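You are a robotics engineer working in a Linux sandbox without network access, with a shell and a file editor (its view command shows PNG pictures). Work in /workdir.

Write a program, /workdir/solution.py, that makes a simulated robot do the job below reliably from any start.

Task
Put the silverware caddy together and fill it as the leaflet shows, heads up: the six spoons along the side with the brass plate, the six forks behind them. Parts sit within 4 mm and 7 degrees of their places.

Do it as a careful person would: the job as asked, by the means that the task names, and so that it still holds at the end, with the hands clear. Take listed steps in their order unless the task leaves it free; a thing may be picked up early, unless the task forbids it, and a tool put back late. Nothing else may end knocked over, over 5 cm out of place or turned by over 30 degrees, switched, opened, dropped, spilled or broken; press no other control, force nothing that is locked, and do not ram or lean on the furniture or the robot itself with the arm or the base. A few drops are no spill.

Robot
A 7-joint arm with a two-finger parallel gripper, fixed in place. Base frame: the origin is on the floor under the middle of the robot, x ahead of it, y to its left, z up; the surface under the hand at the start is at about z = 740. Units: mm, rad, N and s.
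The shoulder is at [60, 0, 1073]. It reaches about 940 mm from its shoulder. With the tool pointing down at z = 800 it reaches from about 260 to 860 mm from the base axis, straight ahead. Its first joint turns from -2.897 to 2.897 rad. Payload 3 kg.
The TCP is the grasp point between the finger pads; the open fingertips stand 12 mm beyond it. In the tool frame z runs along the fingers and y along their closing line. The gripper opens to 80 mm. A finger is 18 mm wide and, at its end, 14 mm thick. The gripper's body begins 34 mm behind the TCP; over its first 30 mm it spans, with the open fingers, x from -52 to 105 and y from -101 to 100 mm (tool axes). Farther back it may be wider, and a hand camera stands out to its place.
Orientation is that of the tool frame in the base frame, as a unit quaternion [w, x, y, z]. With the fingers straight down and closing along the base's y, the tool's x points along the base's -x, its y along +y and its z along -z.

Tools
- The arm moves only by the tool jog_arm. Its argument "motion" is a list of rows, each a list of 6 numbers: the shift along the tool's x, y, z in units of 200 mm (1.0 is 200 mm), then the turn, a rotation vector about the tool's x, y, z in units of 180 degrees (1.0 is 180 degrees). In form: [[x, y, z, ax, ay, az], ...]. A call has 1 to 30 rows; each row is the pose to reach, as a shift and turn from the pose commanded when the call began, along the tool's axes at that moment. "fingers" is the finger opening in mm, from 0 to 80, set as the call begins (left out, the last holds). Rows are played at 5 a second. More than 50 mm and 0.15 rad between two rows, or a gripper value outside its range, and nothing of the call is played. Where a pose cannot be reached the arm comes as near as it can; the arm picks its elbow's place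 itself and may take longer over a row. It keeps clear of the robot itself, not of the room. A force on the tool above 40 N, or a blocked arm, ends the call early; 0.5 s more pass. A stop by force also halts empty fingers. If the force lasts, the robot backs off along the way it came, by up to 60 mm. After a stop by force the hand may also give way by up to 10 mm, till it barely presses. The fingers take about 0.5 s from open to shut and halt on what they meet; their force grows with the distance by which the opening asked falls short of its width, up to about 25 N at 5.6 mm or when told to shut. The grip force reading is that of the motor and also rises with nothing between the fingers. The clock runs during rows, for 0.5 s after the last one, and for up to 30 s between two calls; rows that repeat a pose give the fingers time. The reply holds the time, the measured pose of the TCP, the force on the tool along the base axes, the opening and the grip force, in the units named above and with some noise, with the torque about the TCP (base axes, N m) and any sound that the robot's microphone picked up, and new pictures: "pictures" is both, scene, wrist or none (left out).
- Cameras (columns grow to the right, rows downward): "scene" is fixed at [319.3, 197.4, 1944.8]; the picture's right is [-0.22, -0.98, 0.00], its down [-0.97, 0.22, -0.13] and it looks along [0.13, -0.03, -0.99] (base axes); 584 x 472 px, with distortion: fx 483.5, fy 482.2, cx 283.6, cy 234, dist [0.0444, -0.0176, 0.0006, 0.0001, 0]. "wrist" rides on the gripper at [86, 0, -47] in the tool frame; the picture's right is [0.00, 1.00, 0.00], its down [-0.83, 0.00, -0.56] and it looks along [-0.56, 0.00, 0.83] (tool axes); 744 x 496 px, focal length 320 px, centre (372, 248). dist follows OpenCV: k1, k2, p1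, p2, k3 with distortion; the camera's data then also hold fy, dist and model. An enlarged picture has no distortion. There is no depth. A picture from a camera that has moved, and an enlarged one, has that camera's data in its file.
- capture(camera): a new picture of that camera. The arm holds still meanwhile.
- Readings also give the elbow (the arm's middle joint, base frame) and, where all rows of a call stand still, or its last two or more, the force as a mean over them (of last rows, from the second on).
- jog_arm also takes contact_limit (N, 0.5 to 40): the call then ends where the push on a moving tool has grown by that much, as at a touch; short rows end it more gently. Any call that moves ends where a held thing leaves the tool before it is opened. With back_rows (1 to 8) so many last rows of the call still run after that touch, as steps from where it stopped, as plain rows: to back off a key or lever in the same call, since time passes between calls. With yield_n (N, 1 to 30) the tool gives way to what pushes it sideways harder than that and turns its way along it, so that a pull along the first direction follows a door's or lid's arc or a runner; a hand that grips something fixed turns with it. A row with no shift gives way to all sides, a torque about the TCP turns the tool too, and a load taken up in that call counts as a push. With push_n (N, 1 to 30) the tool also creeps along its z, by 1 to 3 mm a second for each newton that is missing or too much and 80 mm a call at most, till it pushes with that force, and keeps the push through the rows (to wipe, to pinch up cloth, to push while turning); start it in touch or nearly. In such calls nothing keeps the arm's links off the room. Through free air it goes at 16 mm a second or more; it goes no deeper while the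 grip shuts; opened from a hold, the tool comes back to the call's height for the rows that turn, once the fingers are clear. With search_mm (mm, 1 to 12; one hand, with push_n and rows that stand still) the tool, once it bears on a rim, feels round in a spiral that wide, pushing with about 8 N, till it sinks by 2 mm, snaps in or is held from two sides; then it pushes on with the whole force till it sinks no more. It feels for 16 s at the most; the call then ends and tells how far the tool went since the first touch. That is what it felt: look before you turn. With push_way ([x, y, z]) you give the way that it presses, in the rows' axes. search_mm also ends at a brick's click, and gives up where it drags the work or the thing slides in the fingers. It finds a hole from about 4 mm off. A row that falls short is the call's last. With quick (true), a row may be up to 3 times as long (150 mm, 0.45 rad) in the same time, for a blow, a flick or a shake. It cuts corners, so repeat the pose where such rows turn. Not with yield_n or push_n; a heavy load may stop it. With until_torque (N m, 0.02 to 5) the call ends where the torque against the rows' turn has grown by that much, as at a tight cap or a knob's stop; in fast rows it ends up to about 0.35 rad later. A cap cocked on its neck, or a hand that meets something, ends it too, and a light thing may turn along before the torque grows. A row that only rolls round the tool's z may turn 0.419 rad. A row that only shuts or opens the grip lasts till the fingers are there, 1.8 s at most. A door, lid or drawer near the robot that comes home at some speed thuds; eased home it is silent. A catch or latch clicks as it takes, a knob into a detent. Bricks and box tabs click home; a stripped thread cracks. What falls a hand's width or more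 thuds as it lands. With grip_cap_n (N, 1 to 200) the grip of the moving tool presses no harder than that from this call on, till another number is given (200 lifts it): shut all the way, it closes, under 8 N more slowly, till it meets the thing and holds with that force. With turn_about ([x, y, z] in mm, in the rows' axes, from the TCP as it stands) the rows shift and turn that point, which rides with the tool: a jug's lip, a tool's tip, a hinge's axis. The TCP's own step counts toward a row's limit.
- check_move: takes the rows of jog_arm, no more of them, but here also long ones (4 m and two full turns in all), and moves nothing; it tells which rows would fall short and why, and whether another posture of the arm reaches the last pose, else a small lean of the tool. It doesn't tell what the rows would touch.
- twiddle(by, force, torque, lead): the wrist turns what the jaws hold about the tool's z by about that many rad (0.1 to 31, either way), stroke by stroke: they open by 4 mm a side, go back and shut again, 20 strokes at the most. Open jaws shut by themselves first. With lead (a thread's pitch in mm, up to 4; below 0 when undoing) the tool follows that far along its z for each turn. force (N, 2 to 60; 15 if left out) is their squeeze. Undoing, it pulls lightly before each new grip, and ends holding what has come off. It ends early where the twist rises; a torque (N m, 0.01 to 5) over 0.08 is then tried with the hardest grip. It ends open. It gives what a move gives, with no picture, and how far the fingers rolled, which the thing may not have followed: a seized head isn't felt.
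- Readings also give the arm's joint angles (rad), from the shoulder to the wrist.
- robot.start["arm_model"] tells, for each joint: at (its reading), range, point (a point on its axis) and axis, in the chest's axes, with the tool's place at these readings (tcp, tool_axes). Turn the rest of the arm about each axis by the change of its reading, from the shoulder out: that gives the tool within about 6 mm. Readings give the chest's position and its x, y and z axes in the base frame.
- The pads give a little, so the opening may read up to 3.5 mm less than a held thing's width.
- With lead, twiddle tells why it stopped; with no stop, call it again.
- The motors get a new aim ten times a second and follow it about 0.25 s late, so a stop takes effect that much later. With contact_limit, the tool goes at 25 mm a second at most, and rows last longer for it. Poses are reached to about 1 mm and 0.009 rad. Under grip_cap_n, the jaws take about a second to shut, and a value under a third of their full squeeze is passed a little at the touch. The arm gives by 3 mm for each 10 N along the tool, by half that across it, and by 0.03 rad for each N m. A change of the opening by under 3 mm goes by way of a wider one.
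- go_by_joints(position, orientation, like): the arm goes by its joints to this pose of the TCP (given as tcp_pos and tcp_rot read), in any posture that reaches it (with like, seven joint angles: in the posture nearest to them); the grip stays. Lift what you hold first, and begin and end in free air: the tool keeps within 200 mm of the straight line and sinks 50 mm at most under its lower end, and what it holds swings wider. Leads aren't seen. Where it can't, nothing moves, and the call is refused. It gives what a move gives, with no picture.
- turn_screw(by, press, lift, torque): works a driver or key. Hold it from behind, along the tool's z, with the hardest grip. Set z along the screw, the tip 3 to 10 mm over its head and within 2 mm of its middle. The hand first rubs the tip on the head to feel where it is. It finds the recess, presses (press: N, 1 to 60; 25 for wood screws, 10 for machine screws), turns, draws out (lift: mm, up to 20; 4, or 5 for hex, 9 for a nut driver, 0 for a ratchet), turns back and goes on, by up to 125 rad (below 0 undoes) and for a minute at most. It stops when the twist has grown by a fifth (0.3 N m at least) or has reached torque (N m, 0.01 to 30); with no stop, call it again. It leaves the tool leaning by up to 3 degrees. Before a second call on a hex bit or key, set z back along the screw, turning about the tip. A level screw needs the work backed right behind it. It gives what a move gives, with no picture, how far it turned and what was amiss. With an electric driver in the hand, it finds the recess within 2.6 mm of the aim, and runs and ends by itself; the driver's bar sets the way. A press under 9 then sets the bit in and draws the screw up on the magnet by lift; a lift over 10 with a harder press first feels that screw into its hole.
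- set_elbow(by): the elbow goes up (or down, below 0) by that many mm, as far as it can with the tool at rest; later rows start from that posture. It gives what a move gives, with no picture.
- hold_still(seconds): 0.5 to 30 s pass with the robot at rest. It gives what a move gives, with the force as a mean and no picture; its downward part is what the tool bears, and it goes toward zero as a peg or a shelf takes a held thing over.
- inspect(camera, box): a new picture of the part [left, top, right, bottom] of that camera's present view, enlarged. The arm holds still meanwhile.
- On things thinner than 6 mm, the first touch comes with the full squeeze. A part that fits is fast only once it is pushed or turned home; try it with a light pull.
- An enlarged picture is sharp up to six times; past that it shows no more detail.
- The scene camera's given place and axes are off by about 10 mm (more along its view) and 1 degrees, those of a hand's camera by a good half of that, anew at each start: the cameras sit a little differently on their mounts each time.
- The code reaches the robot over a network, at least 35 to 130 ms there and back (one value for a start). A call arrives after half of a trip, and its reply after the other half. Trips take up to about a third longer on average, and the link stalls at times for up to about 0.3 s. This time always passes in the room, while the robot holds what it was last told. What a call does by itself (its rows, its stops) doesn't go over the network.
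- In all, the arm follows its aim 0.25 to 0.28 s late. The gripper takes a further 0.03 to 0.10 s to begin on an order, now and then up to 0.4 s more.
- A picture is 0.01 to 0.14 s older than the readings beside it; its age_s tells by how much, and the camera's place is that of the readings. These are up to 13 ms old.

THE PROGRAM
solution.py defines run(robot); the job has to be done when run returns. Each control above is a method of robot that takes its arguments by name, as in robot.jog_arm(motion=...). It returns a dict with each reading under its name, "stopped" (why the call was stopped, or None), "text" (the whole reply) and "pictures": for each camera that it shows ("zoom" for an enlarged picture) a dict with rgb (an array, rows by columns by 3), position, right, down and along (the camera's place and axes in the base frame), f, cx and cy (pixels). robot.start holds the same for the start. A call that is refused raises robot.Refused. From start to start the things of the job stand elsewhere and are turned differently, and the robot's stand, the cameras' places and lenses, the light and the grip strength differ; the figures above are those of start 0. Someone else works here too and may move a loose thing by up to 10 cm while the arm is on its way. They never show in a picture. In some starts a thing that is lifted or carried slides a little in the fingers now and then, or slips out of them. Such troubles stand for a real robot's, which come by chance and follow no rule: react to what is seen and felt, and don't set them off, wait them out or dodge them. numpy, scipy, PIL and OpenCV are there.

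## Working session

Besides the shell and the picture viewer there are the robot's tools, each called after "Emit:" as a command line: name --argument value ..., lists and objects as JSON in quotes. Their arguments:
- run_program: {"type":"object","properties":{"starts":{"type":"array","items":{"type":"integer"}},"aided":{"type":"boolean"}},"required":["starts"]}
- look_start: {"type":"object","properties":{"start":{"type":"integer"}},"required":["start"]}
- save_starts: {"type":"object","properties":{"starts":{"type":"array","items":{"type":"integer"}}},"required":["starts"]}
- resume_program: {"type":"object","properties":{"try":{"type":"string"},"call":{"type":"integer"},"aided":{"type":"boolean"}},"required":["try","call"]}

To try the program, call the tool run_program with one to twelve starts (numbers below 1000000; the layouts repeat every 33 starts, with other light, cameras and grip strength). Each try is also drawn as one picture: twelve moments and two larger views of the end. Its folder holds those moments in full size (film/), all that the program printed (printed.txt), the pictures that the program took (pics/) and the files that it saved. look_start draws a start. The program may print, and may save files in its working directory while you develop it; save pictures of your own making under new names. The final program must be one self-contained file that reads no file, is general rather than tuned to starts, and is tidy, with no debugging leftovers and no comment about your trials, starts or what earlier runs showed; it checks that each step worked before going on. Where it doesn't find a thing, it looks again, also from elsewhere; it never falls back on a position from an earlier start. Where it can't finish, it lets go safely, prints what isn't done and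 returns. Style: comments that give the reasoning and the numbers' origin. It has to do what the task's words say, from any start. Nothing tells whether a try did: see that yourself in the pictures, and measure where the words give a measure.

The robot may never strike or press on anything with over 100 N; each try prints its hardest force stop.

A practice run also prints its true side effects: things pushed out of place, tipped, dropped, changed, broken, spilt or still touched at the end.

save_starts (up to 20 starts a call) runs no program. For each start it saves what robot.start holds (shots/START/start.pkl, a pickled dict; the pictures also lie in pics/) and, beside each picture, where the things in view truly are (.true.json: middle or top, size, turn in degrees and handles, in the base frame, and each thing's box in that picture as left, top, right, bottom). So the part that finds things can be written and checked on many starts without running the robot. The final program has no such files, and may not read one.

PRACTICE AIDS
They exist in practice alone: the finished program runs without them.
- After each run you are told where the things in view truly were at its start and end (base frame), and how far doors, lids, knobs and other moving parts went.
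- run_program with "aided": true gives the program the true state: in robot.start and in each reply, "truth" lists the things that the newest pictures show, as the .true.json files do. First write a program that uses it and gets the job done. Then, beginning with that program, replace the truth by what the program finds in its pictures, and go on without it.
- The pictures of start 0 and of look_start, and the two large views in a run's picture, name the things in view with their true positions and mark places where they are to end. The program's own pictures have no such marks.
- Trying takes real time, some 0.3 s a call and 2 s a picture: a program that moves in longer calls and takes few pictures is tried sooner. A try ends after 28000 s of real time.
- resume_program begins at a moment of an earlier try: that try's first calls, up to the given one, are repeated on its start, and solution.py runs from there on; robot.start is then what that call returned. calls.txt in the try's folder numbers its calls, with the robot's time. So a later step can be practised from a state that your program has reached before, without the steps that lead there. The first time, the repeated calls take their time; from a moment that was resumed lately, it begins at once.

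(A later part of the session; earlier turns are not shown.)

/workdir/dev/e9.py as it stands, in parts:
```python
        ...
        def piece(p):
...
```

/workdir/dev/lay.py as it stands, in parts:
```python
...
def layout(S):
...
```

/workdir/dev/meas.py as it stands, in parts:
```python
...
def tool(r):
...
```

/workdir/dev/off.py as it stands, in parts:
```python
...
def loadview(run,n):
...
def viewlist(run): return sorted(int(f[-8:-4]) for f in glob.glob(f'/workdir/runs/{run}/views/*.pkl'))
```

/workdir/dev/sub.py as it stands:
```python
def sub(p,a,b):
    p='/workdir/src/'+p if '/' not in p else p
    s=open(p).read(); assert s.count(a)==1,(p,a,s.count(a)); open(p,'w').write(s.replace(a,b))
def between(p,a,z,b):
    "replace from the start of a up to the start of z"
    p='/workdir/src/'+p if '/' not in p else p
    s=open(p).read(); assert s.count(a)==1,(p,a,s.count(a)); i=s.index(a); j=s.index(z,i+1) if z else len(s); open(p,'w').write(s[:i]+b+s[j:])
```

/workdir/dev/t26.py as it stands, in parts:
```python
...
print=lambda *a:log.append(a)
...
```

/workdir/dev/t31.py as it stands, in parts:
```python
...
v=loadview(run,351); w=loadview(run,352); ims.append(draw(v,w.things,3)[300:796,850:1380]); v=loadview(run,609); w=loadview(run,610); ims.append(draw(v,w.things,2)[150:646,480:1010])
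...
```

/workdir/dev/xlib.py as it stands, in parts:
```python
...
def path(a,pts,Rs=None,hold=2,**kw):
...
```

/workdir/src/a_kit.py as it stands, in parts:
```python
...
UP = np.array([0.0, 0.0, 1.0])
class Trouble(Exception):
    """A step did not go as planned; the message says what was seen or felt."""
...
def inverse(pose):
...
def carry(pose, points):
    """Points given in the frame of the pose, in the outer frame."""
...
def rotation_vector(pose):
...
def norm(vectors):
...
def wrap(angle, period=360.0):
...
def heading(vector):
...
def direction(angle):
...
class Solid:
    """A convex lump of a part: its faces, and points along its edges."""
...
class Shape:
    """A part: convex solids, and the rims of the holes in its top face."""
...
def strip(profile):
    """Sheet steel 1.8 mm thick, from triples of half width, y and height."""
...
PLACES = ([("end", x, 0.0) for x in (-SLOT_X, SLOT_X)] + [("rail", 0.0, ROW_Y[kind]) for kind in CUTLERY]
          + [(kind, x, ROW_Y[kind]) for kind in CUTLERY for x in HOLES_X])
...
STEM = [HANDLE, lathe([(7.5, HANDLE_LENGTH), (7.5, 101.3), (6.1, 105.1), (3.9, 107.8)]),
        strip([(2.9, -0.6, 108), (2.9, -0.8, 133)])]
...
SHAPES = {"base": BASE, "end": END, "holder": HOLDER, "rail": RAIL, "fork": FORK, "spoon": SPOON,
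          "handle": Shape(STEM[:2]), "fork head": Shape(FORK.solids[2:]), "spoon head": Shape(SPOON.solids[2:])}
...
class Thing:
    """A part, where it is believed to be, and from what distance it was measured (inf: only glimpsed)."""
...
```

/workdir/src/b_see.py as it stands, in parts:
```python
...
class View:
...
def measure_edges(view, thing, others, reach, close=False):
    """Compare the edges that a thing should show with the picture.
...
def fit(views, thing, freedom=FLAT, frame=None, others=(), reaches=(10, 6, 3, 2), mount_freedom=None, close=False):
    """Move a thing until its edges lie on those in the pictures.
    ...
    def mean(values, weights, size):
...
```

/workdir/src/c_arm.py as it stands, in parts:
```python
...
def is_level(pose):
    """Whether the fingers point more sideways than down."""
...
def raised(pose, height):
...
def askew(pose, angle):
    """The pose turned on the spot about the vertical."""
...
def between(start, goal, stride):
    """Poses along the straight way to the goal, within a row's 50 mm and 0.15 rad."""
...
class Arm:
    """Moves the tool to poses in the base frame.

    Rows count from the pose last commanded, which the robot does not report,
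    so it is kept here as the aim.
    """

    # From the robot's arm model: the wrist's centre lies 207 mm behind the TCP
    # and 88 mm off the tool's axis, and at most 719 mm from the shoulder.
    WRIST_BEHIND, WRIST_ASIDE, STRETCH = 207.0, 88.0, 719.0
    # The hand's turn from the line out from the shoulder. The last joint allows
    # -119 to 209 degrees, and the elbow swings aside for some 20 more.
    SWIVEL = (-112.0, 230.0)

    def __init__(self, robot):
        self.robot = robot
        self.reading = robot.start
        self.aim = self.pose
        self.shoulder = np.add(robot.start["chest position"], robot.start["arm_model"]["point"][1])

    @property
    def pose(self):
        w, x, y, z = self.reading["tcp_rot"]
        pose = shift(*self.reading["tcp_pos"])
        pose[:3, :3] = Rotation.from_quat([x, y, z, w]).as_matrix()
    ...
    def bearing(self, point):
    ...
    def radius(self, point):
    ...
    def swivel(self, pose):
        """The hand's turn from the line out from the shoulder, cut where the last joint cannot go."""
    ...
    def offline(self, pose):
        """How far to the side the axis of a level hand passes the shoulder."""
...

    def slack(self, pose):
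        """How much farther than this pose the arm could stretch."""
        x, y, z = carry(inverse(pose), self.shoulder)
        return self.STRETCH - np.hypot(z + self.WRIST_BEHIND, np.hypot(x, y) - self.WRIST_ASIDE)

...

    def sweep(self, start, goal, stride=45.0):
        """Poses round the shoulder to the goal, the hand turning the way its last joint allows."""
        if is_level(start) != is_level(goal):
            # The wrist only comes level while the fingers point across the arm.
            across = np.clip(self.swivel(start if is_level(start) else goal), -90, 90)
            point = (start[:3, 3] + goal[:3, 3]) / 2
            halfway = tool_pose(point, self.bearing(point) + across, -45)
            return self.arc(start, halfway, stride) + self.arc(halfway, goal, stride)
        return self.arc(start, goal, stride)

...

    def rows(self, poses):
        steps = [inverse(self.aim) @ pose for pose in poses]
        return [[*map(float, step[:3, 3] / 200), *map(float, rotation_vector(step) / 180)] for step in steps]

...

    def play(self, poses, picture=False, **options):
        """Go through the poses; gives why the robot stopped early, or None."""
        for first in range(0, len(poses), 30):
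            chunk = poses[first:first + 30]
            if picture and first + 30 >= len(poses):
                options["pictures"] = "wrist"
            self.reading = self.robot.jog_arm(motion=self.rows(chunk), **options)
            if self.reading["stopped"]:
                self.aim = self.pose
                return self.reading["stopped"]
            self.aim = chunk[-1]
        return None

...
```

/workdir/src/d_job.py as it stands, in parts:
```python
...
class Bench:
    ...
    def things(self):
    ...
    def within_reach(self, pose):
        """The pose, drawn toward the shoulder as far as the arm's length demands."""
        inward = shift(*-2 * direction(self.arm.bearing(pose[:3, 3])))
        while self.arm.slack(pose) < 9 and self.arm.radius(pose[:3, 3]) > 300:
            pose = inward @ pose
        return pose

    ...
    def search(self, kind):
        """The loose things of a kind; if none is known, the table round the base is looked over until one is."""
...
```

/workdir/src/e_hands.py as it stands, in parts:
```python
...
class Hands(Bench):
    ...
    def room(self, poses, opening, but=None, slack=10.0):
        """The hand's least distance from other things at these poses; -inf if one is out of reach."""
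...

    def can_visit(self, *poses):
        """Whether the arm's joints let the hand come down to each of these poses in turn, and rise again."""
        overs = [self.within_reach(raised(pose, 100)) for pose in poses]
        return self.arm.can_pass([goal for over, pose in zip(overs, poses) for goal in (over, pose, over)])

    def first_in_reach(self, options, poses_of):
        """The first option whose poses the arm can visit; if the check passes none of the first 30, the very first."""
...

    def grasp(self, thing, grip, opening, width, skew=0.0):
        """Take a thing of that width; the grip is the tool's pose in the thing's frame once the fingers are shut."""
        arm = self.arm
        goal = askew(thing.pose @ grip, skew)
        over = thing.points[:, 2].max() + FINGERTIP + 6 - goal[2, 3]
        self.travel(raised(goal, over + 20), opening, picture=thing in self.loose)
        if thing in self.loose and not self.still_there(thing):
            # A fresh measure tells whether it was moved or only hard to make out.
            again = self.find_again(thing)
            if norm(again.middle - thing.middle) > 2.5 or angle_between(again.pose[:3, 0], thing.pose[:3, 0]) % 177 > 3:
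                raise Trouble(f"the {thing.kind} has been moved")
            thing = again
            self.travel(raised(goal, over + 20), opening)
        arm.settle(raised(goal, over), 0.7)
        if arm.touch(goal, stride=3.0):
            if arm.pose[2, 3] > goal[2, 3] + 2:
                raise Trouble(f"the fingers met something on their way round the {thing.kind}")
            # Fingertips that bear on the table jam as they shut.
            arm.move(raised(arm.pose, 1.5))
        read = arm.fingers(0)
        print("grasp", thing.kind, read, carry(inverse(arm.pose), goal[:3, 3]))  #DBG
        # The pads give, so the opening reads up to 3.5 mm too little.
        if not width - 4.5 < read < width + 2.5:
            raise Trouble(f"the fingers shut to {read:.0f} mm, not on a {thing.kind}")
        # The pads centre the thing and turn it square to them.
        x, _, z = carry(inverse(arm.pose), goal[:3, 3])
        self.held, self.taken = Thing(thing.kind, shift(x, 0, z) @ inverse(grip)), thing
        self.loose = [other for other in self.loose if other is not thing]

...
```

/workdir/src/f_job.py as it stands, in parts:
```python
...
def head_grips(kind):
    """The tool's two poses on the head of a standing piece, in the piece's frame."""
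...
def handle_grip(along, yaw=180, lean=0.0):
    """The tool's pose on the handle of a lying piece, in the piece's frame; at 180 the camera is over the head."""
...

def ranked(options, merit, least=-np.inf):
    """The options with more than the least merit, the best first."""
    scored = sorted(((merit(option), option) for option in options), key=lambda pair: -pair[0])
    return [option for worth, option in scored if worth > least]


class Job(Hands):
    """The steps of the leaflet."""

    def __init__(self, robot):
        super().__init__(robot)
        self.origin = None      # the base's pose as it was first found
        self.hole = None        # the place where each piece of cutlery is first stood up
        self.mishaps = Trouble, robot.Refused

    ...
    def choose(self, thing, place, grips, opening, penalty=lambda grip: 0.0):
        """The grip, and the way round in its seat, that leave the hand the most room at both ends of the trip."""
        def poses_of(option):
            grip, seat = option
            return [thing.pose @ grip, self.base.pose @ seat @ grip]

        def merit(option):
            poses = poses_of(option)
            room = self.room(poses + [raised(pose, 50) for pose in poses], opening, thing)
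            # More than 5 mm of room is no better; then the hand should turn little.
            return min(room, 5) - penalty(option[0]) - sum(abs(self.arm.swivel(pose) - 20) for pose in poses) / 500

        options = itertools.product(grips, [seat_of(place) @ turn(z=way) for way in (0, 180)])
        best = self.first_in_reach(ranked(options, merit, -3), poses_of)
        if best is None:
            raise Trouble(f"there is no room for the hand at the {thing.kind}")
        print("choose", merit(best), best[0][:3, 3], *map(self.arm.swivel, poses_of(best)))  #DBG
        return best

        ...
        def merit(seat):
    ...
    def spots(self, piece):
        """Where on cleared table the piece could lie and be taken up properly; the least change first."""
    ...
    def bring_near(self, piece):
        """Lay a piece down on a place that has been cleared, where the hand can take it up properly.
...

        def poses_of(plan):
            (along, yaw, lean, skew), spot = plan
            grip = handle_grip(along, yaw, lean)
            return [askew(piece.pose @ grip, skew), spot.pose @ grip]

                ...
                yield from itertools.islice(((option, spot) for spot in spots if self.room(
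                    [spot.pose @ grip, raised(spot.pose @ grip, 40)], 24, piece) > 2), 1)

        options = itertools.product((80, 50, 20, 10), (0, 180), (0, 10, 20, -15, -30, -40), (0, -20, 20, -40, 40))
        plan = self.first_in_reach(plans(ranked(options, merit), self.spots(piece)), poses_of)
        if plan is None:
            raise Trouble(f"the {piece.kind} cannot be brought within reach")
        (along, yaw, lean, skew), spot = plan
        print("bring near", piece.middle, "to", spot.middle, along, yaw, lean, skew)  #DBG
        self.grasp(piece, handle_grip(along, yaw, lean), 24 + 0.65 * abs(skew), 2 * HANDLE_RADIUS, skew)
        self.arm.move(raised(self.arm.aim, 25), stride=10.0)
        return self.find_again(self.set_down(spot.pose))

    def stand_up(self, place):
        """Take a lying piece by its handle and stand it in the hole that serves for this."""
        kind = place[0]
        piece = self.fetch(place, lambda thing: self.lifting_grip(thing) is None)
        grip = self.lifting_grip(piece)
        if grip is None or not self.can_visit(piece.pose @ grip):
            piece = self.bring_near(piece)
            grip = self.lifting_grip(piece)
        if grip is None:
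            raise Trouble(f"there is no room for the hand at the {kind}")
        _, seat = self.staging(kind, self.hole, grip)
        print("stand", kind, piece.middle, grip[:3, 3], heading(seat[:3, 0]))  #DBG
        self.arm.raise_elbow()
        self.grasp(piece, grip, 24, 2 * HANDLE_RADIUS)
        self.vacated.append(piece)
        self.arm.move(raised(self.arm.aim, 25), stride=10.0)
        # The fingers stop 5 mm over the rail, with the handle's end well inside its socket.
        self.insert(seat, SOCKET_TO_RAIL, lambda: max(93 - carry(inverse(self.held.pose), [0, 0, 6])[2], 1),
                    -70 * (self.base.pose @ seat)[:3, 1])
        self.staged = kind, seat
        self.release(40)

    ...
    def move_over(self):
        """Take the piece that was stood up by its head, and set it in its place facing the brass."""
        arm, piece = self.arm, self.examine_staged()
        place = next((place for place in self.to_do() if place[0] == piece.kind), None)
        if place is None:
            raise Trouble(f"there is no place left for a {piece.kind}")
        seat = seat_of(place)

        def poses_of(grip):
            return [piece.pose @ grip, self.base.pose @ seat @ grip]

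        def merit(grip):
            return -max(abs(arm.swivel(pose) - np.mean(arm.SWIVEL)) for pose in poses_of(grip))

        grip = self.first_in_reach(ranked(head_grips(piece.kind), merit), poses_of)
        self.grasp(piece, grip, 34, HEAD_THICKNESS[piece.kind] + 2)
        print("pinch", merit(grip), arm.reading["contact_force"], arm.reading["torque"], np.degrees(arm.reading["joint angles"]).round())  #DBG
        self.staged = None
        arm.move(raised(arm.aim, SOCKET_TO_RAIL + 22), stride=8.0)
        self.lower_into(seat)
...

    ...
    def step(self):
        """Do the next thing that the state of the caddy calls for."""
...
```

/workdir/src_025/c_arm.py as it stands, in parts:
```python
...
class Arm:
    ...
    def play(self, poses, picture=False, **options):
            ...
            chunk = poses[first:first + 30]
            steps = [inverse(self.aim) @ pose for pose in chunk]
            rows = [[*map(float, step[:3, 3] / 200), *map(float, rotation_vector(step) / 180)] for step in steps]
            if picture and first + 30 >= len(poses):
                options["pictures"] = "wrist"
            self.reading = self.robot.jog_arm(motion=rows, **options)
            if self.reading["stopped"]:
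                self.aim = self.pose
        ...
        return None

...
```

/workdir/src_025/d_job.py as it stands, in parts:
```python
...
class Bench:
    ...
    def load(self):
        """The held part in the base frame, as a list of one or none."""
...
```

```bash
cd /workdir; cat dev/t26.py; echo -----; cat dev/t30.py; echo ----; cat dev/sim.py; python3 dev/t32.py | head -50
```

```text
__name__='x'
exec(open('/workdir/dev/lay.py').read())
_p=print
j=layout(8); log=[]
print=lambda *a:log.append(a)
for place in PLACES[:4]:
    k=place[0]; t=[t for t in j.loose if t.kind==k][0]; j.loose.remove(t); j.fitted.append(place)
    if k=='end': j.holders.append(Thing('holder',t.pose))
    else: j.vacated.append(t)
j.vacated+=j.loose; j.loose=[]
def fake(*a): raise KeyError
j.grasp=fake
for r in (833,850,860,870):
    row=[]
    for off in (0,30,50,70,90,-50,-70):
        t=Thing('spoon',lying_pose(j.arm.around(5,r,747.5),5+off)); j.loose=[t]
        try: j.bring_near(t)
        except KeyError: row.append('%d/%d/%d/%d>r%.0f'%(*log[-1][4:],j.arm.radius(log[-1][3])))
        except Trouble: row.append('FAIL')
    _p(r,*['%-21s'%x for x in row],flush=True)
-----
__name__='x'
exec(open('/workdir/dev/lay.py').read())
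for S in range(22):
    j=layout(S); a=j.arm
    if S in (11,13,20): pass
    print(S,{k:round(min(a.slack(j.base.pose@topmost(p)) for p in PLACES if p[0]==k)) for k in ('end','rail','fork','spoon')})
----
__name__='x'
exec(open('/workdir/dev/lay.py').read())
_p=print
for S in map(int,sys.argv[1:]):
    j=layout(S); out=[]; t0=time.time()
    print=lambda *a:None
    for place in PLACES[:4]:
        k=place[0]; t=[t for t in j.loose if t.kind==k][0]; j.loose.remove(t); j.fitted.append(place)
        if k=='end': j.holders.append(Thing('holder',t.pose))
        else: j.vacated.append(t)
    holes=[p for p in PLACES[4:] if abs(p[1])>100]
    ms=[j.staging('spoon',h,handle_grip(90)) for h in holes]; out.append(str([(round(m,1),round(heading(s[:3,0]))) for m,s in ms]))
    hole=max(holes,key=lambda h:j.staging('spoon',h,handle_grip(90))[0]-j.arm.radius(carry(j.base.pose,[*h[1:],0]))/100)
    for place in [p for p in PLACES[4:] if p!=hole]+[hole]:
        k=place[0]; point=carry(j.base.pose,seat_of(place)[:3,3]); th=[t for t in j.loose if t.kind==k]
        if th:
            t=min(th,key=lambda t:(j.lifting_grip(t) is None,norm(t.middle-point))); g=j.lifting_grip(t); o=k[0]
            if g is None:
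                def fake(piece,grip,*a): raise KeyError(grip[2,3])
                j.grasp=fake
                try: j.bring_near(t)
                except KeyError as e: o+='>%.0f'%e.args[0]
                except Trouble: o+='FAIL'
                g=handle_grip(90)
            j.loose.remove(t); j.vacated.append(t)
        else: o='-'
        m,s=j.staging(k,hole,g)
        hg=[min(j.arm.slack(raised(j.base.pose@q@h,r)) if j.arm.reaches(j.base.pose@q@h,-99) else -999 for q in (s,seat_of(place)) for r in (0,91)) for h in head_grips(k)]
        out.append(o+':%.0f/%.0f/%.0f'%(m,heading(s[:3,0]),max(hg))); j.fitted.append(place)
    _p(S,'%.0fs'%(time.time()-t0),' '.join(out))
923 37
90 phi 235 slack 29 028_start18/ 472 {'fingers': 24.0, 'p None row 5 (row 5: joint 2, 7 at its end (1 is at the shoulder); short by 12.0 mm and 0.0 rad)
90 phi 228 slack 11 028_start18/ 477 {} None row 7 (row 7: joint 7 at its end (1 is at the shoulder); short by 8.0 mm and 0.0 rad)
90 phi 222 slack 0 028_start18/ 478 {} None row 1 (row 1: joint 7 at its end (1 is at the shoulder); short by 5.0 mm and 0.017 rad)
90 phi 235 slack 41 028_start18/ 546 {} None None
44 phi 239 slack 153 025_start74/ 459 {'contact_limit': 3. None None
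43 phi 238 slack 153 025_start74/ 460 {'fingers': 22.3} None None
43 phi 238 slack 170 025_start74/ 461 {} None None
40 phi 223 slack 15 025_start74/ 455 {'contact_limit': 3. None None
37 phi 223 slack 38 028_start18/ 433 {'fingers': 24.0} None None
35 phi 225 slack 82 025_start75/ 446 {'fingers': 24.0} None None
34 phi 223 slack 51 025_start67/ 436 {'fingers': 24.0} None None
34 phi 225 slack 83 023_start42/ 380 {'fingers': 24.0} None None
34 phi 223 slack 52 023_start34/ 369 {'fingers': 24.0} None None
32 phi 223 slack 79 025_start75/ 451 {'fingers': 0.0} None None
32 phi 223 slack 83 023_start42/ 381 {'fingers': 24.0, 'p None None
32 phi 221 slack 48 025_start67/ 440 {'fingers': 0.0} None None
31 phi 221 slack 48 023_start34/ 373 {'fingers': 0.0} None None
30 phi 225 slack 147 025_start110 442 {'fingers': 24.0} None None
30 phi 225 slack 144 023_start44/ 368 {'fingers': 24.0} None None
29 phi 225 slack 147 024_start77/ 435 {'fingers': 24.0} None None
29 phi 224 slack 97 025_start68/ 500 {'contact_limit': 3. None None
29 phi 224 slack 98 023_start35/ 412 {'contact_limit': 3. None None
29 phi 225 slack 146 022_start11/ 352 {'fingers': 24.0} None None
28 phi 224 slack 111 023_start35/ 414 {} None None
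28 phi 223 slack 102 023_start35/ 411 {'pictures': 'wrist' None None
27 phi 223 slack 142 025_start110 445 {'contact_limit': 3. None None
27 phi 223 slack 144 023_start44/ 415 {'fingers': 0.0} None None
27 phi 223 slack 146 024_start77/ 438 {} None None
27 phi 223 slack 148 022_start11/ 353 {'fingers': 24.0, 'p None None
27 phi 222 slack 108 025_start67/ 395 {'fingers': 24.0} None None
26 phi 218 slack 33 023_start40/ 426 {'fingers': 24.0} None None
26 phi 222 slack 110 028_start20/ 389 {'fingers': 24.0} None None
26 phi 222 slack 111 023_start34/ 342 {'fingers': 24.0} None None
25 phi 217 slack 32 025_start74/ 416 {'fingers': 24.0} None None
25 phi 217 slack 32 023_start38/ 354 {'fingers': 24.0} None None
25 phi 218 slack 35 025_start73/ 457 {'fingers': 24.0} None None
25 phi 220 slack 70 023_start37/ 394 {'fingers': 24.0} None None
25 phi 220 slack 72 023_start37/ 436 {'fingers': 24.0} None None
25 phi 217 slack 34 025_start71/ 421 {'fingers': 24.0} None None
24 phi 221 slack 110 025_start67/ 396 {'fingers': 24.0, 'p None None
24 phi 220 slack 75 024_start70/ 465 {'fingers': 24.0} None None
24 phi 221 slack 110 028_start20/ 390 {'fingers': 24.0, 'p None None
24 phi 217 slack 32 023_start35/ 376 {'fingers': 24.0} None None
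24 phi 218 slack 37 025_start74/ 452 {'fingers': 37.0} None None
24 phi 216 slack 29 023_start40/ 433 {'fingers': 0.0} None None
24 phi 217 slack 34 025_start73/ 412 {'fingers': 24.0} None None
24 phi 217 slack 33 025_start68/ 505 {'fingers': 24.0} None None
24 phi 217 slack 31 023_start40/ 429 {} None None
24 phi 217 slack 32 024_start74/ 413 {'fingers': 24.0} None None
```

```bash
cd /workdir; cp -r src src_032; cat > /tmp/e1.py <<'EOF'
exec(open('/workdir/dev/sub.py').read())
between('c_arm.py',"    # From the robot's arm model","    def __init__",'''    # From the robot's arm model: the wrist's centre lies 207 mm behind the TCP
    # and 88 mm off the tool's axis, on the side that the last joint turns it to.
    WRIST_BEHIND, WRIST_ASIDE, LAST_JOINT = 207.0, 88.0, (-117.0, 207.0)
    # Shoulder to elbow, elbow to wrist, and the angle by which that line leaves the forearm's own axis.
    UPPER_ARM, FOREARM, FOREARM_CRANK = 326.6, 392.8, 12.1
    # The hand's turn from the line out from the shoulder. Past the last joint's
    # end the elbow swings aside, which gives some 20 degrees more.
    SWIVEL = (-112.0, 230.0)

''')
between('c_arm.py',"    def slack(self","    def sweep",'''    def wrist(self, pose):
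        """In the tool's frame: the side on which the wrist's centre lies, and the line from there to the shoulder."""
        shoulder = carry(inverse(pose), self.shoulder)
        side, middle = heading(shoulder), np.mean(self.SWIVEL)
        if not is_level(pose):
            side = np.clip(wrap(side - middle) + middle, *self.LAST_JOINT)
        return side, shoulder - self.WRIST_ASIDE * direction(side) + self.WRIST_BEHIND * UP

    def slack(self, pose):
        """How much farther than this pose the arm could stretch."""
        return self.UPPER_ARM + self.FOREARM - norm(self.wrist(pose)[1])

    def swing(self, pose):
        """How many degrees the elbow has to swing aside for this pose; the straighter the arm, the more."""
        side, line = self.wrist(pose)
        cosine = (self.FOREARM ** 2 + line @ line - self.UPPER_ARM ** 2) / (2 * self.FOREARM * norm(line))
        cone = np.arccos(min(cosine, 1)) + np.radians(self.FOREARM_CRANK)
        return np.degrees(np.arcsin(min(abs(line @ direction(side + 90)) / norm(line) / np.sin(cone), 1)))

    def spans(self, pose, slack):
        """Whether the arm is long enough for the pose; past 40 degrees of swing, rows run other joints to their ends."""
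        return self.slack(pose) > slack and self.swing(pose) < 40

    def reaches(self, pose, slack=10.0):
        if is_level(pose):
            # Joint 5 ends 16 degrees short of a half turn, so no posture
            # serves if the hand's axis passes within 110 mm of the shoulder.
            return self.spans(pose, slack) and self.offline(pose) > 200
        # Leaning outward by over 22 degrees, the wrist comes straight unless the arm is stretched out.
        straight = pose[:3, 2] @ direction(self.bearing(pose[:3, 3])) > np.sin(np.radians(22)) and self.slack(pose) > 50
        return (self.spans(pose, slack) and self.radius(pose[:3, 3]) > 240 and not straight
                and self.SWIVEL[0] < self.swivel(pose) < self.SWIVEL[1])

''')
between('c_arm.py',"    def rows(self","    def play",'')
sub('c_arm.py','''            if picture and first + 30 >= len(poses):
                options["pictures"] = "wrist"
            self.reading = self.robot.jog_arm(motion=self.rows(chunk), **options)
''','''            steps = [inverse(self.aim) @ pose for pose in chunk]
            rows = [[*map(float, step[:3, 3] / 200), *map(float, rotation_vector(step) / 180)] for step in steps]
            if picture and first + 30 >= len(poses):
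                options["pictures"] = "wrist"
            self.reading = self.robot.jog_arm(motion=rows, **options)
''')
sub('d_job.py',"while self.arm.slack(pose) < 9 and self.arm.radius","while not self.arm.spans(pose, 9) and self.arm.radius")
between('e_hands.py',"    def can_visit","    def grasp",'')
between('f_job.py',"def ranked","class Job",'''def ranked(options, merit, least=-np.inf):
    """The options with more than the least merit, the best first."""
    scored = sorted(((merit(option), option) for option in options), key=lambda pair: -pair[0])
    return [option for worth, option in scored if worth > least]


''')
sub('f_job.py','''        best = self.first_in_reach(ranked(options, merit, -3), poses_of)
        if best is None:
''','''        best = max(options, key=merit)
        if merit(best) < -3:
''')
between('f_job.py',"        def poses_of(plan)",'        print("bring near"','''        spots = self.spots(piece)
        options = itertools.product((80, 50, 20, 10), (0, 180), (0, 10, 20, -15, -30, -40), (0, -20, 20, -40, 40))
        for (along, yaw, lean, skew), spot in itertools.product(ranked(options, merit), spots):
            goal = spot.pose @ handle_grip(along, yaw, lean)
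            if self.room([goal, raised(goal, 40)], 24, piece) > 2:
                break
        else:
            raise Trouble(f"the {piece.kind} cannot be brought within reach")
''')
sub('f_job.py',"if grip is None or not self.can_visit(piece.pose @ grip):","if grip is None:")
between('f_job.py',"        def poses_of(grip)",'        self.grasp(piece, grip, 34','''        def merit(grip):
            return -max(abs(arm.swivel(pose @ grip) - np.mean(arm.SWIVEL)) for pose in (piece.pose, self.base.pose @ seat))

        grip = max(head_grips(piece.kind), key=merit)
''')
EOF
python3 /tmp/e1.py; git -C /workdir status 2>/dev/null | head -1; grep -n "STRETCH\|can_pass\|can_visit\|first_in_reach" src/*; time python3 dev/t26.py; python3 dev/t30.py; grep -n "bring near\|Trouble\|truth" runs/028_start18/out.txt | head -20
```

```text
833 10/0/20/0>r634        10/180/-30/0>r777     10/180/-30/0>r777     10/180/-30/-20>r777   80/0/-40/40>r660      10/180/-30/0>r777     10/180/-30/20>r777   
850 10/180/-30/0>r777     10/180/-30/-20>r777   10/180/-30/-40>r777   10/180/-30/-40>r777   10/0/-40/40>r634      10/180/-30/20>r777    10/180/-30/40>r777   
860 10/180/-30/0>r777     10/180/-30/-20>r777   10/180/-30/-40>r777   FAIL                  FAIL                  10/180/-30/40>r777    10/180/-30/40>r777   
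870 FAIL                  FAIL                  FAIL                  FAIL                  FAIL                  FAIL                  FAIL                 
0 {'end': 193, 'rail': 209, 'fork': 196, 'spoon': 228}
1 {'end': 193, 'rail': 179, 'fork': 190, 'spoon': 224}
2 {'end': 53, 'rail': 42, 'fork': 53, 'spoon': 89}
3 {'end': 126, 'rail': 116, 'fork': 125, 'spoon': 160}
4 {'end': 113, 'rail': 98, 'fork': 112, 'spoon': 147}
5 {'end': 60, 'rail': 60, 'fork': 63, 'spoon': 98}
6 {'end': 115, 'rail': 144, 'fork': 122, 'spoon': 154}
7 {'end': 102, 'rail': 85, 'fork': 100, 'spoon': 135}
8 {'end': 95, 'rail': 83, 'fork': 94, 'spoon': 130}
9 {'end': 142, 'rail': 158, 'fork': 147, 'spoon': 179}
10 {'end': 56, 'rail': 81, 'fork': 64, 'spoon': 96}
11 {'end': 189, 'rail': 209, 'fork': 174, 'spoon': 144}
12 {'end': 123, 'rail': 116, 'fork': 123, 'spoon': 158}
13 {'end': 138, 'rail': 155, 'fork': 124, 'spoon': 93}
14 {'end': 69, 'rail': 87, 'fork': 76, 'spoon': 109}
15 {'end': 153, 'rail': 146, 'fork': 152, 'spoon': 187}
16 {'end': -16, 'rail': 7, 'fork': -7, 'spoon': 26}
17 {'end': 173, 'rail': 204, 'fork': 180, 'spoon': 210}
18 {'end': 149, 'rail': 153, 'fork': 151, 'spoon': 185}
19 {'end': 212, 'rail': 222, 'fork': 213, 'spoon': 245}
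20 {'end': 88, 'rail': 129, 'fork': 82, 'spoon': 53}
21 {'end': 47, 'rail': 41, 'fork': 49, 'spoon': 84}
168:[470 1379s] bring near [920.73  67.11 747.7 ] to [791.6   37.03 747.7 ] 50 180 -30 0
169:[472 1390s] Trouble: the arm fell short of its aim.
170:[473 1391s]    truth [] tcp [891.   38.1 873.8]
173:[484 1420s] bring near [921.25  67.12 747.7 ] to [791.6   37.03 747.7 ] 50 180 -30 0
174:[486 1433s] Trouble: the arm fell short of its aim.
175:[487 1434s]    truth [] tcp [890.4  35.6 871.4]
178:[498 1467s] bring near [920.81  66.9  747.7 ] to [791.6   37.03 747.7 ] 50 180 -30 0
179:[500 1480s] Trouble: the arm fell short of its aim.
180:[501 1480s]    truth [] tcp [889.1  34.6 870.9]
183:[512 1514s] bring near [920.99  67.25 747.7 ] to [791.6   37.03 747.7 ] 50 180 -30 0
184:[514 1525s] Trouble: the arm fell short of its aim.
185:[515 1525s]    truth [] tcp [893.   35.1 904.1]
188:[526 1554s] bring near [920.98  67.14 747.7 ] to [791.6   37.03 747.7 ] 50 180 -30 0
189:[528 1566s] Trouble: the arm fell short of its aim.
190:[529 1567s]    truth [] tcp [890.3  36.1 873. ]
193:[540 1602s] bring near [921.05  67.1  747.7 ] to [791.6   37.03 747.7 ] 50 180 -30 0
194:[542 1614s] Trouble: the arm fell short of its aim.
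195:[543 1615s]    truth [] tcp [889.3  38.4 862. ]
198:[554 1648s] bring near [921.03  66.85 747.7 ] to [791.6   37.03 747.7 ] 50 180 -30 0
199:[556 1660s] Trouble: the arm fell short of its aim.
real	0m12.143s
user	0m11.272s
sys	0m1.073s
```

```bash
cd /workdir; cat > dev/t33.py <<'EOF'
__name__='x'
exec(open('/workdir/dev/lay.py').read())
_p=print
run='028_start18'; n=max(k for k in viewlist(run) if k<=470); v=loadview(run,n)
j=layout(18); j.base=v.things[0]; j.fitted=PLACES[:v.ncaddy-1]; L=v.things[v.ncaddy:]
j.vacated=[t for t in j.loose if t.kind!='end']; j.loose=[t for t in L if t.kind!='holder']; j.holders=[t for t in L if t.kind=='holder']
t=min(j.loose,key=lambda t:norm(t.middle-[920,67,747])); _p(t.kind,t.pose[:3,3],heading(t.pose[:3,2]),j.arm.bearing(t.middle),j.arm.radius(t.pose[:3,3]))
def fake(piece,grip,op,w,skew):
    p=askew(piece.pose@grip,skew); _p(j.arm.slack(p),j.arm.swing(p),j.arm.swivel(p),j.arm.wrist(p)[0]); raise KeyError
j.grasp=fake
try: j.bring_near(t)
except KeyError: pass
EOF
python3 dev/t33.py; python3 dev/t31.py
```

```text
spoon [859.03  -0.92 747.7 ] 47.75234118530907 4.474191877579188 799.2280071214271
bring near [921.07  67.39 747.7 ] to [734.77 109.77 747.5 ] 10 0 10 0
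14.025668894852174 2.5089032391054613e-15 47.291264997677104 50.78076386906446
360
   -12/0: 0.55 0.35 n89 x10.1 z-3.2 a-0
   -8/0: 0.71 0.69 n90 x7.7 z-2.9 a-0
   -4/0: 0.58 0.46 n88 x3.1 z-1.1 a-0
   0/0: 0.58 0.48 n89 x2.3 z-0.5 a-0
   4/0: 0.38 0.20 n85 x-3.0 z-0.2 a-0
   8/0: 0.38 0.26 n86 x-8.4 z-0.6 a-2
   0/21: 0.17 0.17 n12 x-0.3 z-1.6 a20
   6/21: 0.63 0.65 n101 x-5.0 z-0.4 a23
   0/12: 0.10 0.11 n96 x-0.8 z-2.1 a9
   0/-12: 0.29 0.34 n75 x4.3 z-1.9 a-11
416
   -12/0: 0.37 0.22 n91 x11.6 z-3.8 a-1
   -8/0: 0.50 0.36 n92 x6.7 z-2.5 a-1
   -4/0: 0.62 0.66 n88 x3.7 z-2.2 a-0
   0/0: 0.72 0.56 n89 x0.2 z-0.4 a-1
   4/0: 0.71 0.56 n90 x0.1 z-0.3 a-1
   8/0: 0.40 0.25 n92 x-7.9 z-0.1 a-0
   0/21: 0.14 0.14 n7 x-0.0 z0.0 a21
   6/21: 0.35 0.37 n23 x-5.7 z1.5 a22
   0/12: 0.29 0.31 n90 x-0.2 z0.8 a14
   0/-12: 0.60 0.52 n88 x1.3 z-0.9 a-1
492
   -12/0: 0.43 0.22 n90 x8.9 z-2.6 a-1
   -8/0: 0.43 0.26 n89 x8.0 z-2.3 a-1
   -4/0: 0.67 0.61 n85 x2.5 z-1.6 a-0
   0/0: 0.69 0.50 n88 x-0.2 z-0.4 a-1
   4/0: 0.52 0.40 n93 x-2.4 z0.5 a0
   8/0: 0.42 0.23 n83 x-6.6 z-1.0 a-1
   0/21: 0.17 0.17 n12 x-0.1 z0.6 a22
   6/21: 0.32 0.32 n19 x-6.1 z-1.4 a19
   0/12: 0.28 0.28 n88 x3.0 z-0.8 a12
   0/-12: 0.27 0.38 n75 x1.4 z-2.0 a-11
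540
   -12/0: 0.45 0.27 n91 x10.9 z-3.8 a-0
   -8/0: 0.70 0.73 n93 x7.3 z-3.0 a-0
   -4/0: 0.61 0.49 n88 x3.8 z-1.2 a-1
   0/0: 0.59 0.47 n88 x3.4 z-1.2 a-1
   4/0: 0.38 0.26 n86 x-2.9 z-1.0 a-1
   8/0: 0.29 0.17 n89 x-8.5 z-0.8 a-2
   0/21: 0.18 0.18 n11 x-0.2 z-0.0 a21
   6/21: 0.24 0.25 n21 x-4.6 z-0.7 a20
   0/12: 0.30 0.26 n90 x0.3 z1.0 a13
   0/-12: 0.29 0.35 n75 x5.1 z-2.6 a-13
619
   -12/0: 0.46 0.32 n95 x10.5 z-3.2 a-0
   -8/0: 0.64 0.51 n96 x5.9 z-2.3 a-0
   -4/0: 0.68 0.53 n92 x3.3 z-0.9 a-1
   0/0: 0.60 0.51 n93 x2.5 z-0.7 a-0
   4/0: 0.42 0.28 n88 x-4.7 z-0.0 a-0
   8/0: 0.33 0.17 n87 x-6.4 z-0.0 a-0
   0/21: nan nan n0 x-0.0 z0.0 a21
   6/21: 0.29 0.29 n14 x-5.6 z-0.0 a21
   0/12: 0.29 0.20 n90 x0.7 z0.8 a12
   0/-12: 0.34 0.39 n77 x5.5 z-3.1 a-13/workdir/dev/t31.py:11: RuntimeWarning: Mean of empty slice.
  out.append('%d/%d: %.2f %.2f n%d x%.1f z%.1f a%.0f'%(slide,swing,hits.mean(),hits@tel/tel.sum(),len(hits),ch[0,3],ch[2,3],rotation_vector(ch)[1]))
numpy/_core/_methods.py:144: RuntimeWarning: invalid value encountered in scalar divide
  ret = ret.dtype.type(ret / rcount)
/workdir/dev/t31.py:11: RuntimeWarning: invalid value encountered in scalar divide
  out.append('%d/%d: %.2f %.2f n%d x%.1f z%.1f a%.0f'%(slide,swing,hits.mean(),hits@tel/tel.sum(),len(hits),ch[0,3],ch[2,3],rotation_vector(ch)[1]))
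```

View /workdir/dev/m.png

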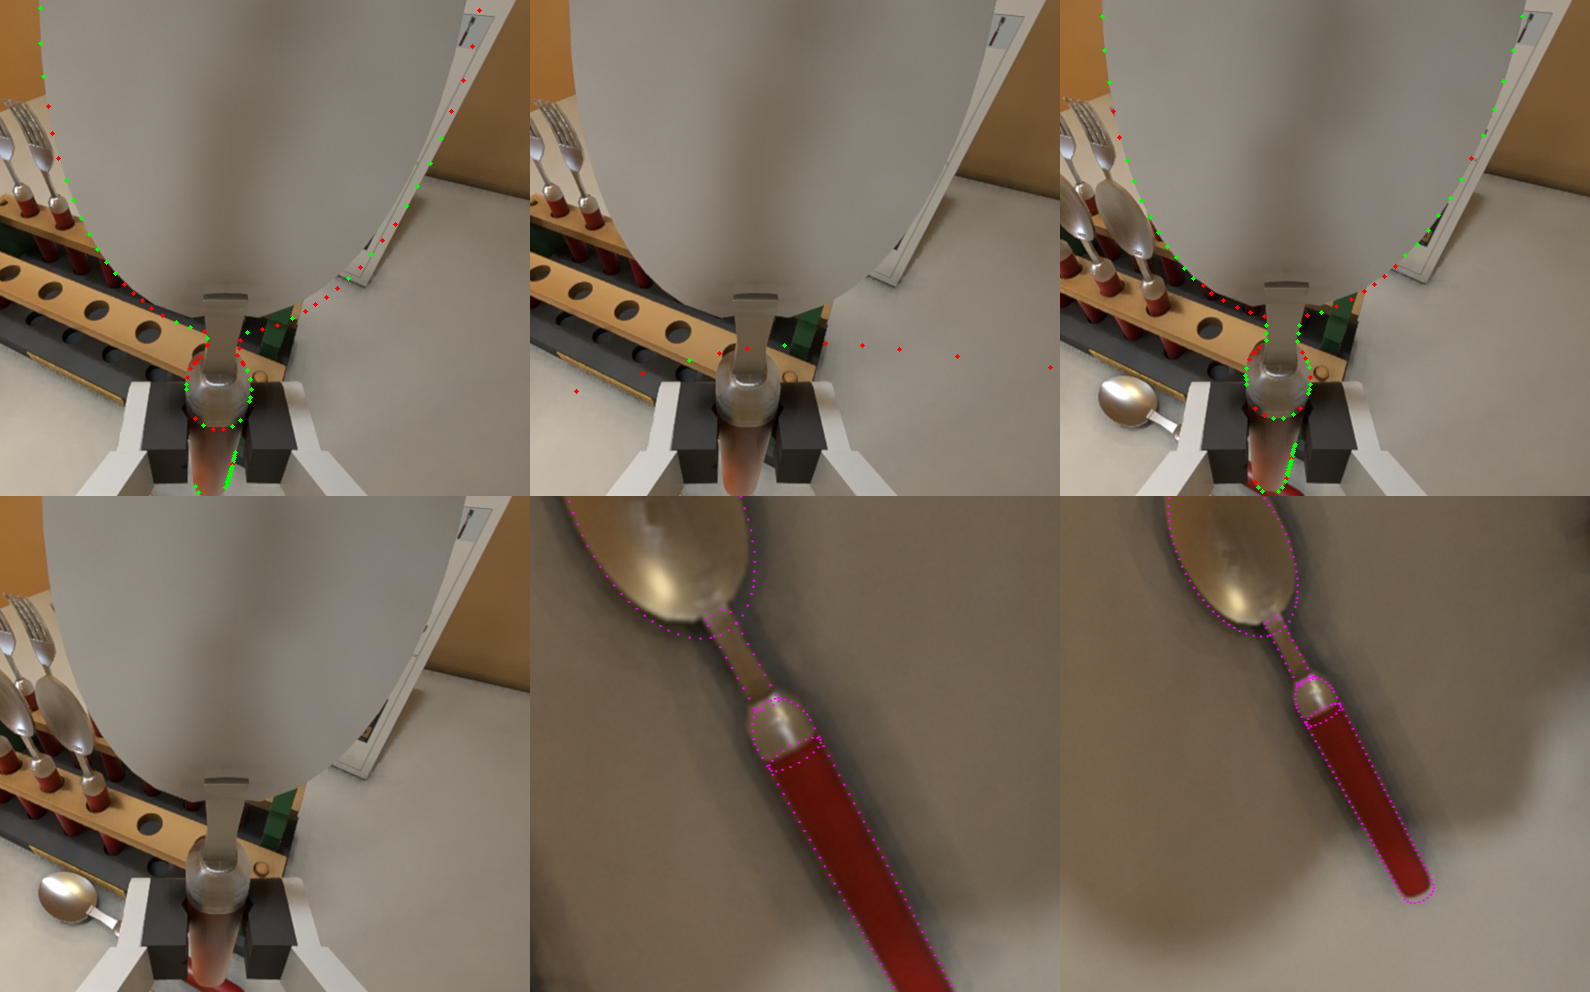

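```bash
cd /workdir; cat > dev/t34.py <<'EOF'
exec(open('/workdir/dev/off.py').read())
import re,os,random
sets={'handle':[],'head':[],'lying':[]}
for d in sorted(glob.glob('runs/02[458]_start*')+glob.glob('runs/03*_start*')):
    run=d[5:]
    if not os.path.exists(d+'/out.txt'): continue
    for l in open(d+'/out.txt'):
        m=re.match(r'\[(\d+) \d+s\] (held|last look) (spoon|fork)',l)
        if m and os.path.exists(f'{d}/views/{int(m[1]):04d}.pkl'):
            p=pickle.load(open(f'{d}/views/{int(m[1]):04d}.pkl','rb'))
            k='lying' if m[2]!='held' else 'handle' if is_level(p['tool']) else 'head'
            sets[k].append((run,int(m[1]),m[3],l.strip()))
pickle.dump(sets,open('dev/heldsets.pkl','wb'))
for k,v in sets.items(): print(k,len(v),sum(x[2]=='spoon' for x in v))
EOF
python3 dev/t34.py; python3 - <<'EOF'
import pickle,re,numpy as np
S=pickle.load(open('/workdir/dev/heldsets.pkl','rb'))
for k in ('handle','head'):
  for kind in ('fork','spoon'):
    sh=[float(re.search(r'held \w+ \d+ (\S+)',x[3])[1]) for x in S[k] if x[2]==kind]
    print(k,kind,np.percentile(sh,[0,5,25,50,75]))
EOF
```

```text
handle 202 100
head 200 98
lying 227 114
handle fork [0.66 0.7  0.74 0.78 0.8 ]
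handle spoon [0.57   0.6    0.66   0.69   0.7125]
head fork [0.68 0.7  0.75 0.78 0.82]
head spoon [0.71 0.75 0.81 0.83 0.86]
```

```bash
cd /workdir; cat > dev/t35.py <<'EOF'
exec(open('/workdir/dev/off.py').read())
import random
S=pickle.load(open('dev/heldsets.pkl','rb')); random.seed(1)
def bowl(a,b,zc,e,zmin,y1,y2):
    return Solid([(a*s*x*(1+e*z),y,max(zc+b*s*z,zmin)) for s,y in ((1,y1),(1,y2),(.7,2),(.35,4.1)) for x,z,_ in map(direction,np.arange(7.5,360,15))])
V=[]
for k,n in (('handle',24),('lying',16),('head',8)):
    for run,i,kind,l in random.sample([x for x in S[k] if x[2]=='spoon'],n):
        v=loadview(run,i); v.k=k
        if k=='lying':
            t=[t for t in v.things if t.kind=='spoon' and t.pose[2,2]<.5]; v.p=min(t,key=lambda t:norm((carry(t.pose,[0,0,90])-v.tool[:3,3])[:2])).pose
        else: v.p=v.load[0].pose
        V.append(v)
def cost(p,verbose=False):
    SHAPES['spoon']=Shape(STEM+[bowl(*p)]); out={}
    for v in V:
        t=Thing('spoon',v.p)
        if v.k=='lying': fit([v],t,(1.5,1.5,0,0,0,.5),reaches=(6,4,3,2),close=True)
        else: fit([v],t,(2,.6,4,2,4,.5),v.tool,(),(12,8,5,3,2),close=True)
        _,_,o,f=measure_edges(v,t,(),2.5,close=True)
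        out.setdefault(v.k,[]).append([np.where(f,np.minimum(abs(o),2),2).mean(),(f&(abs(o)<1.5)).mean(),*carry(inverse(v.p),carry(t.pose,[0,0,90]))-[0,0,90]])
    if verbose: print(np.round(p,2),{k:np.mean(x,0).round(2).tolist() for k,x in out.items()},flush=True)
    return np.mean([y[0] for x in out.values() for y in x])
p=np.array([17.5,28.1,156.7,0,128,-3.7,-.9]); t0=time.time(); best=cost(p,1); print(time.time()-t0)
p=np.array([17.5,27.5,157.5,0,131,-3.7,-.9]); best=cost(p,1)
step=np.array([.4,.8,.8,.05,.8,.6,.6])
for it in range(5):
    for i in range(7):
        for s in (1,-1):
            moved=False
            while True:
                q=p.copy(); q[i]+=s*step[i]; c=cost(q)
                if c<best: best,p,moved=c,q,True
                else: break
            if moved: break
    print(best,end=' '); cost(p,1); step*=.7
    if time.time()-t0>450: break
EOF
python3 dev/t35.py
```

```text
[ 17.5  28.1 156.7   0.  128.   -3.7  -0.9] {'handle': [0.88, 0.74, -0.0, 0.29, -0.26], 'lying': [0.76, 0.82, -0.36, 0.0, -0.59], 'head': [0.78, 0.8, -0.17, 1.03, 0.37]}
3.709259271621704
[ 17.5  27.5 157.5   0.  131.   -3.7  -0.9] {'handle': [0.9, 0.73, -0.01, 0.23, -0.75], 'lying': [0.76, 0.85, -0.34, 0.0, -0.98], 'head': [0.78, 0.8, -0.16, 1.06, 0.26]}
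0.7485893969429456 [ 17.5   27.5  155.9   -0.05 130.2   -3.1   -0.3 ] {'handle': [0.67, 0.84, 0.02, -0.24, 1.4], 'lying': [0.88, 0.75, -0.39, 0.0, 0.53], 'head': [0.71, 0.83, 0.08, 0.91, 0.65]}
0.7427388322697107 [ 17.5   28.06 155.9   -0.05 130.2   -3.1   -0.72] {'handle': [0.67, 0.83, 0.01, -0.09, 1.24], 'lying': [0.87, 0.76, -0.4, 0.0, 0.76], 'head': [0.72, 0.84, 0.15, 0.92, 0.77]}
0.7182655183082917 [ 17.7   28.06 156.29  -0.05 130.2   -2.81  -0.43] {'handle': [0.68, 0.84, 0.01, -0.02, 0.69], 'lying': [0.79, 0.79, -0.39, 0.0, 0.5], 'head': [0.69, 0.84, 0.25, 0.84, 1.09]}
0.6999650995426826 [ 17.7   28.06 156.57  -0.07 130.2   -2.81  -0.43] {'handle': [0.65, 0.85, 0.01, -0.03, 0.68], 'lying': [0.77, 0.8, -0.39, 0.0, 0.47], 'head': [0.69, 0.84, 0.2, 0.84, 1.02]}
0.6999650995426826 [ 17.7   28.06 156.57  -0.07 130.2   -2.81  -0.43] {'handle': [0.65, 0.85, 0.01, -0.03, 0.68], 'lying': [0.77, 0.8, -0.39, 0.0, 0.47], 'head': [0.69, 0.84, 0.2, 0.84, 1.02]}
```

```bash
cd /workdir; cat > /tmp/e2.py <<'EOF'
exec(open('/workdir/dev/sub.py').read())
between('a_kit.py',"SPOON = Shape(","# A piece on a table",'''SPOON = Shape(STEM + [Solid([(17.7 * size * x * (1 - 0.07 * z), y, max(156.6 + 28.1 * size * z, 130.2))
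                             for size, y in ((1, -2.8), (1, -0.4), (0.7, 2), (0.35, 4.1))
                             for x, z, _ in map(direction, np.arange(7.5, 360, 15))])])

''')
EOF
python3 /tmp/e2.py; python3 dev/t31.py 2>/dev/null | head -24
```

```text
360
   -12/0: 0.53 0.34 n93 x9.7 z-3.1 a-0
   -8/0: 0.79 0.79 n91 x5.5 z-1.8 a-0
   -4/0: 0.80 0.76 n89 x4.6 z-1.4 a-1
   0/0: 0.53 0.34 n87 x1.6 z-0.8 a-1
   4/0: 0.45 0.28 n83 x-3.8 z-1.1 a-2
   8/0: 0.34 0.22 n87 x-7.2 z-1.5 a-2
   0/21: 0.15 0.16 n13 x0.6 z-0.3 a21
   6/21: 0.44 0.59 n96 x-6.0 z0.3 a23
   0/12: 0.20 0.20 n88 x0.5 z-4.0 a8
   0/-12: 0.24 0.25 n78 x4.3 z-1.8 a-9
416
   -12/0: 0.37 0.21 n94 x10.1 z-3.1 a-1
   -8/0: 0.40 0.24 n95 x7.3 z-2.4 a-1
   -4/0: 0.80 0.79 n92 x1.1 z-0.9 a-1
   0/0: 0.80 0.79 n92 x1.1 z-0.9 a-1
   4/0: 0.78 0.74 n92 x1.0 z-0.8 a-1
   8/0: 0.37 0.26 n92 x-6.8 z-1.0 a-2
   0/21: 0.20 0.20 n5 x-0.0 z-0.0 a21
   6/21: 0.16 0.16 n19 x-5.9 z-2.1 a19
   0/12: 0.21 0.19 n90 x-0.4 z0.4 a14
   0/-12: 0.38 0.25 n85 x2.2 z-1.5 a-4
492
   -12/0: 0.47 0.25 n93 x9.1 z-2.8 a-0
```

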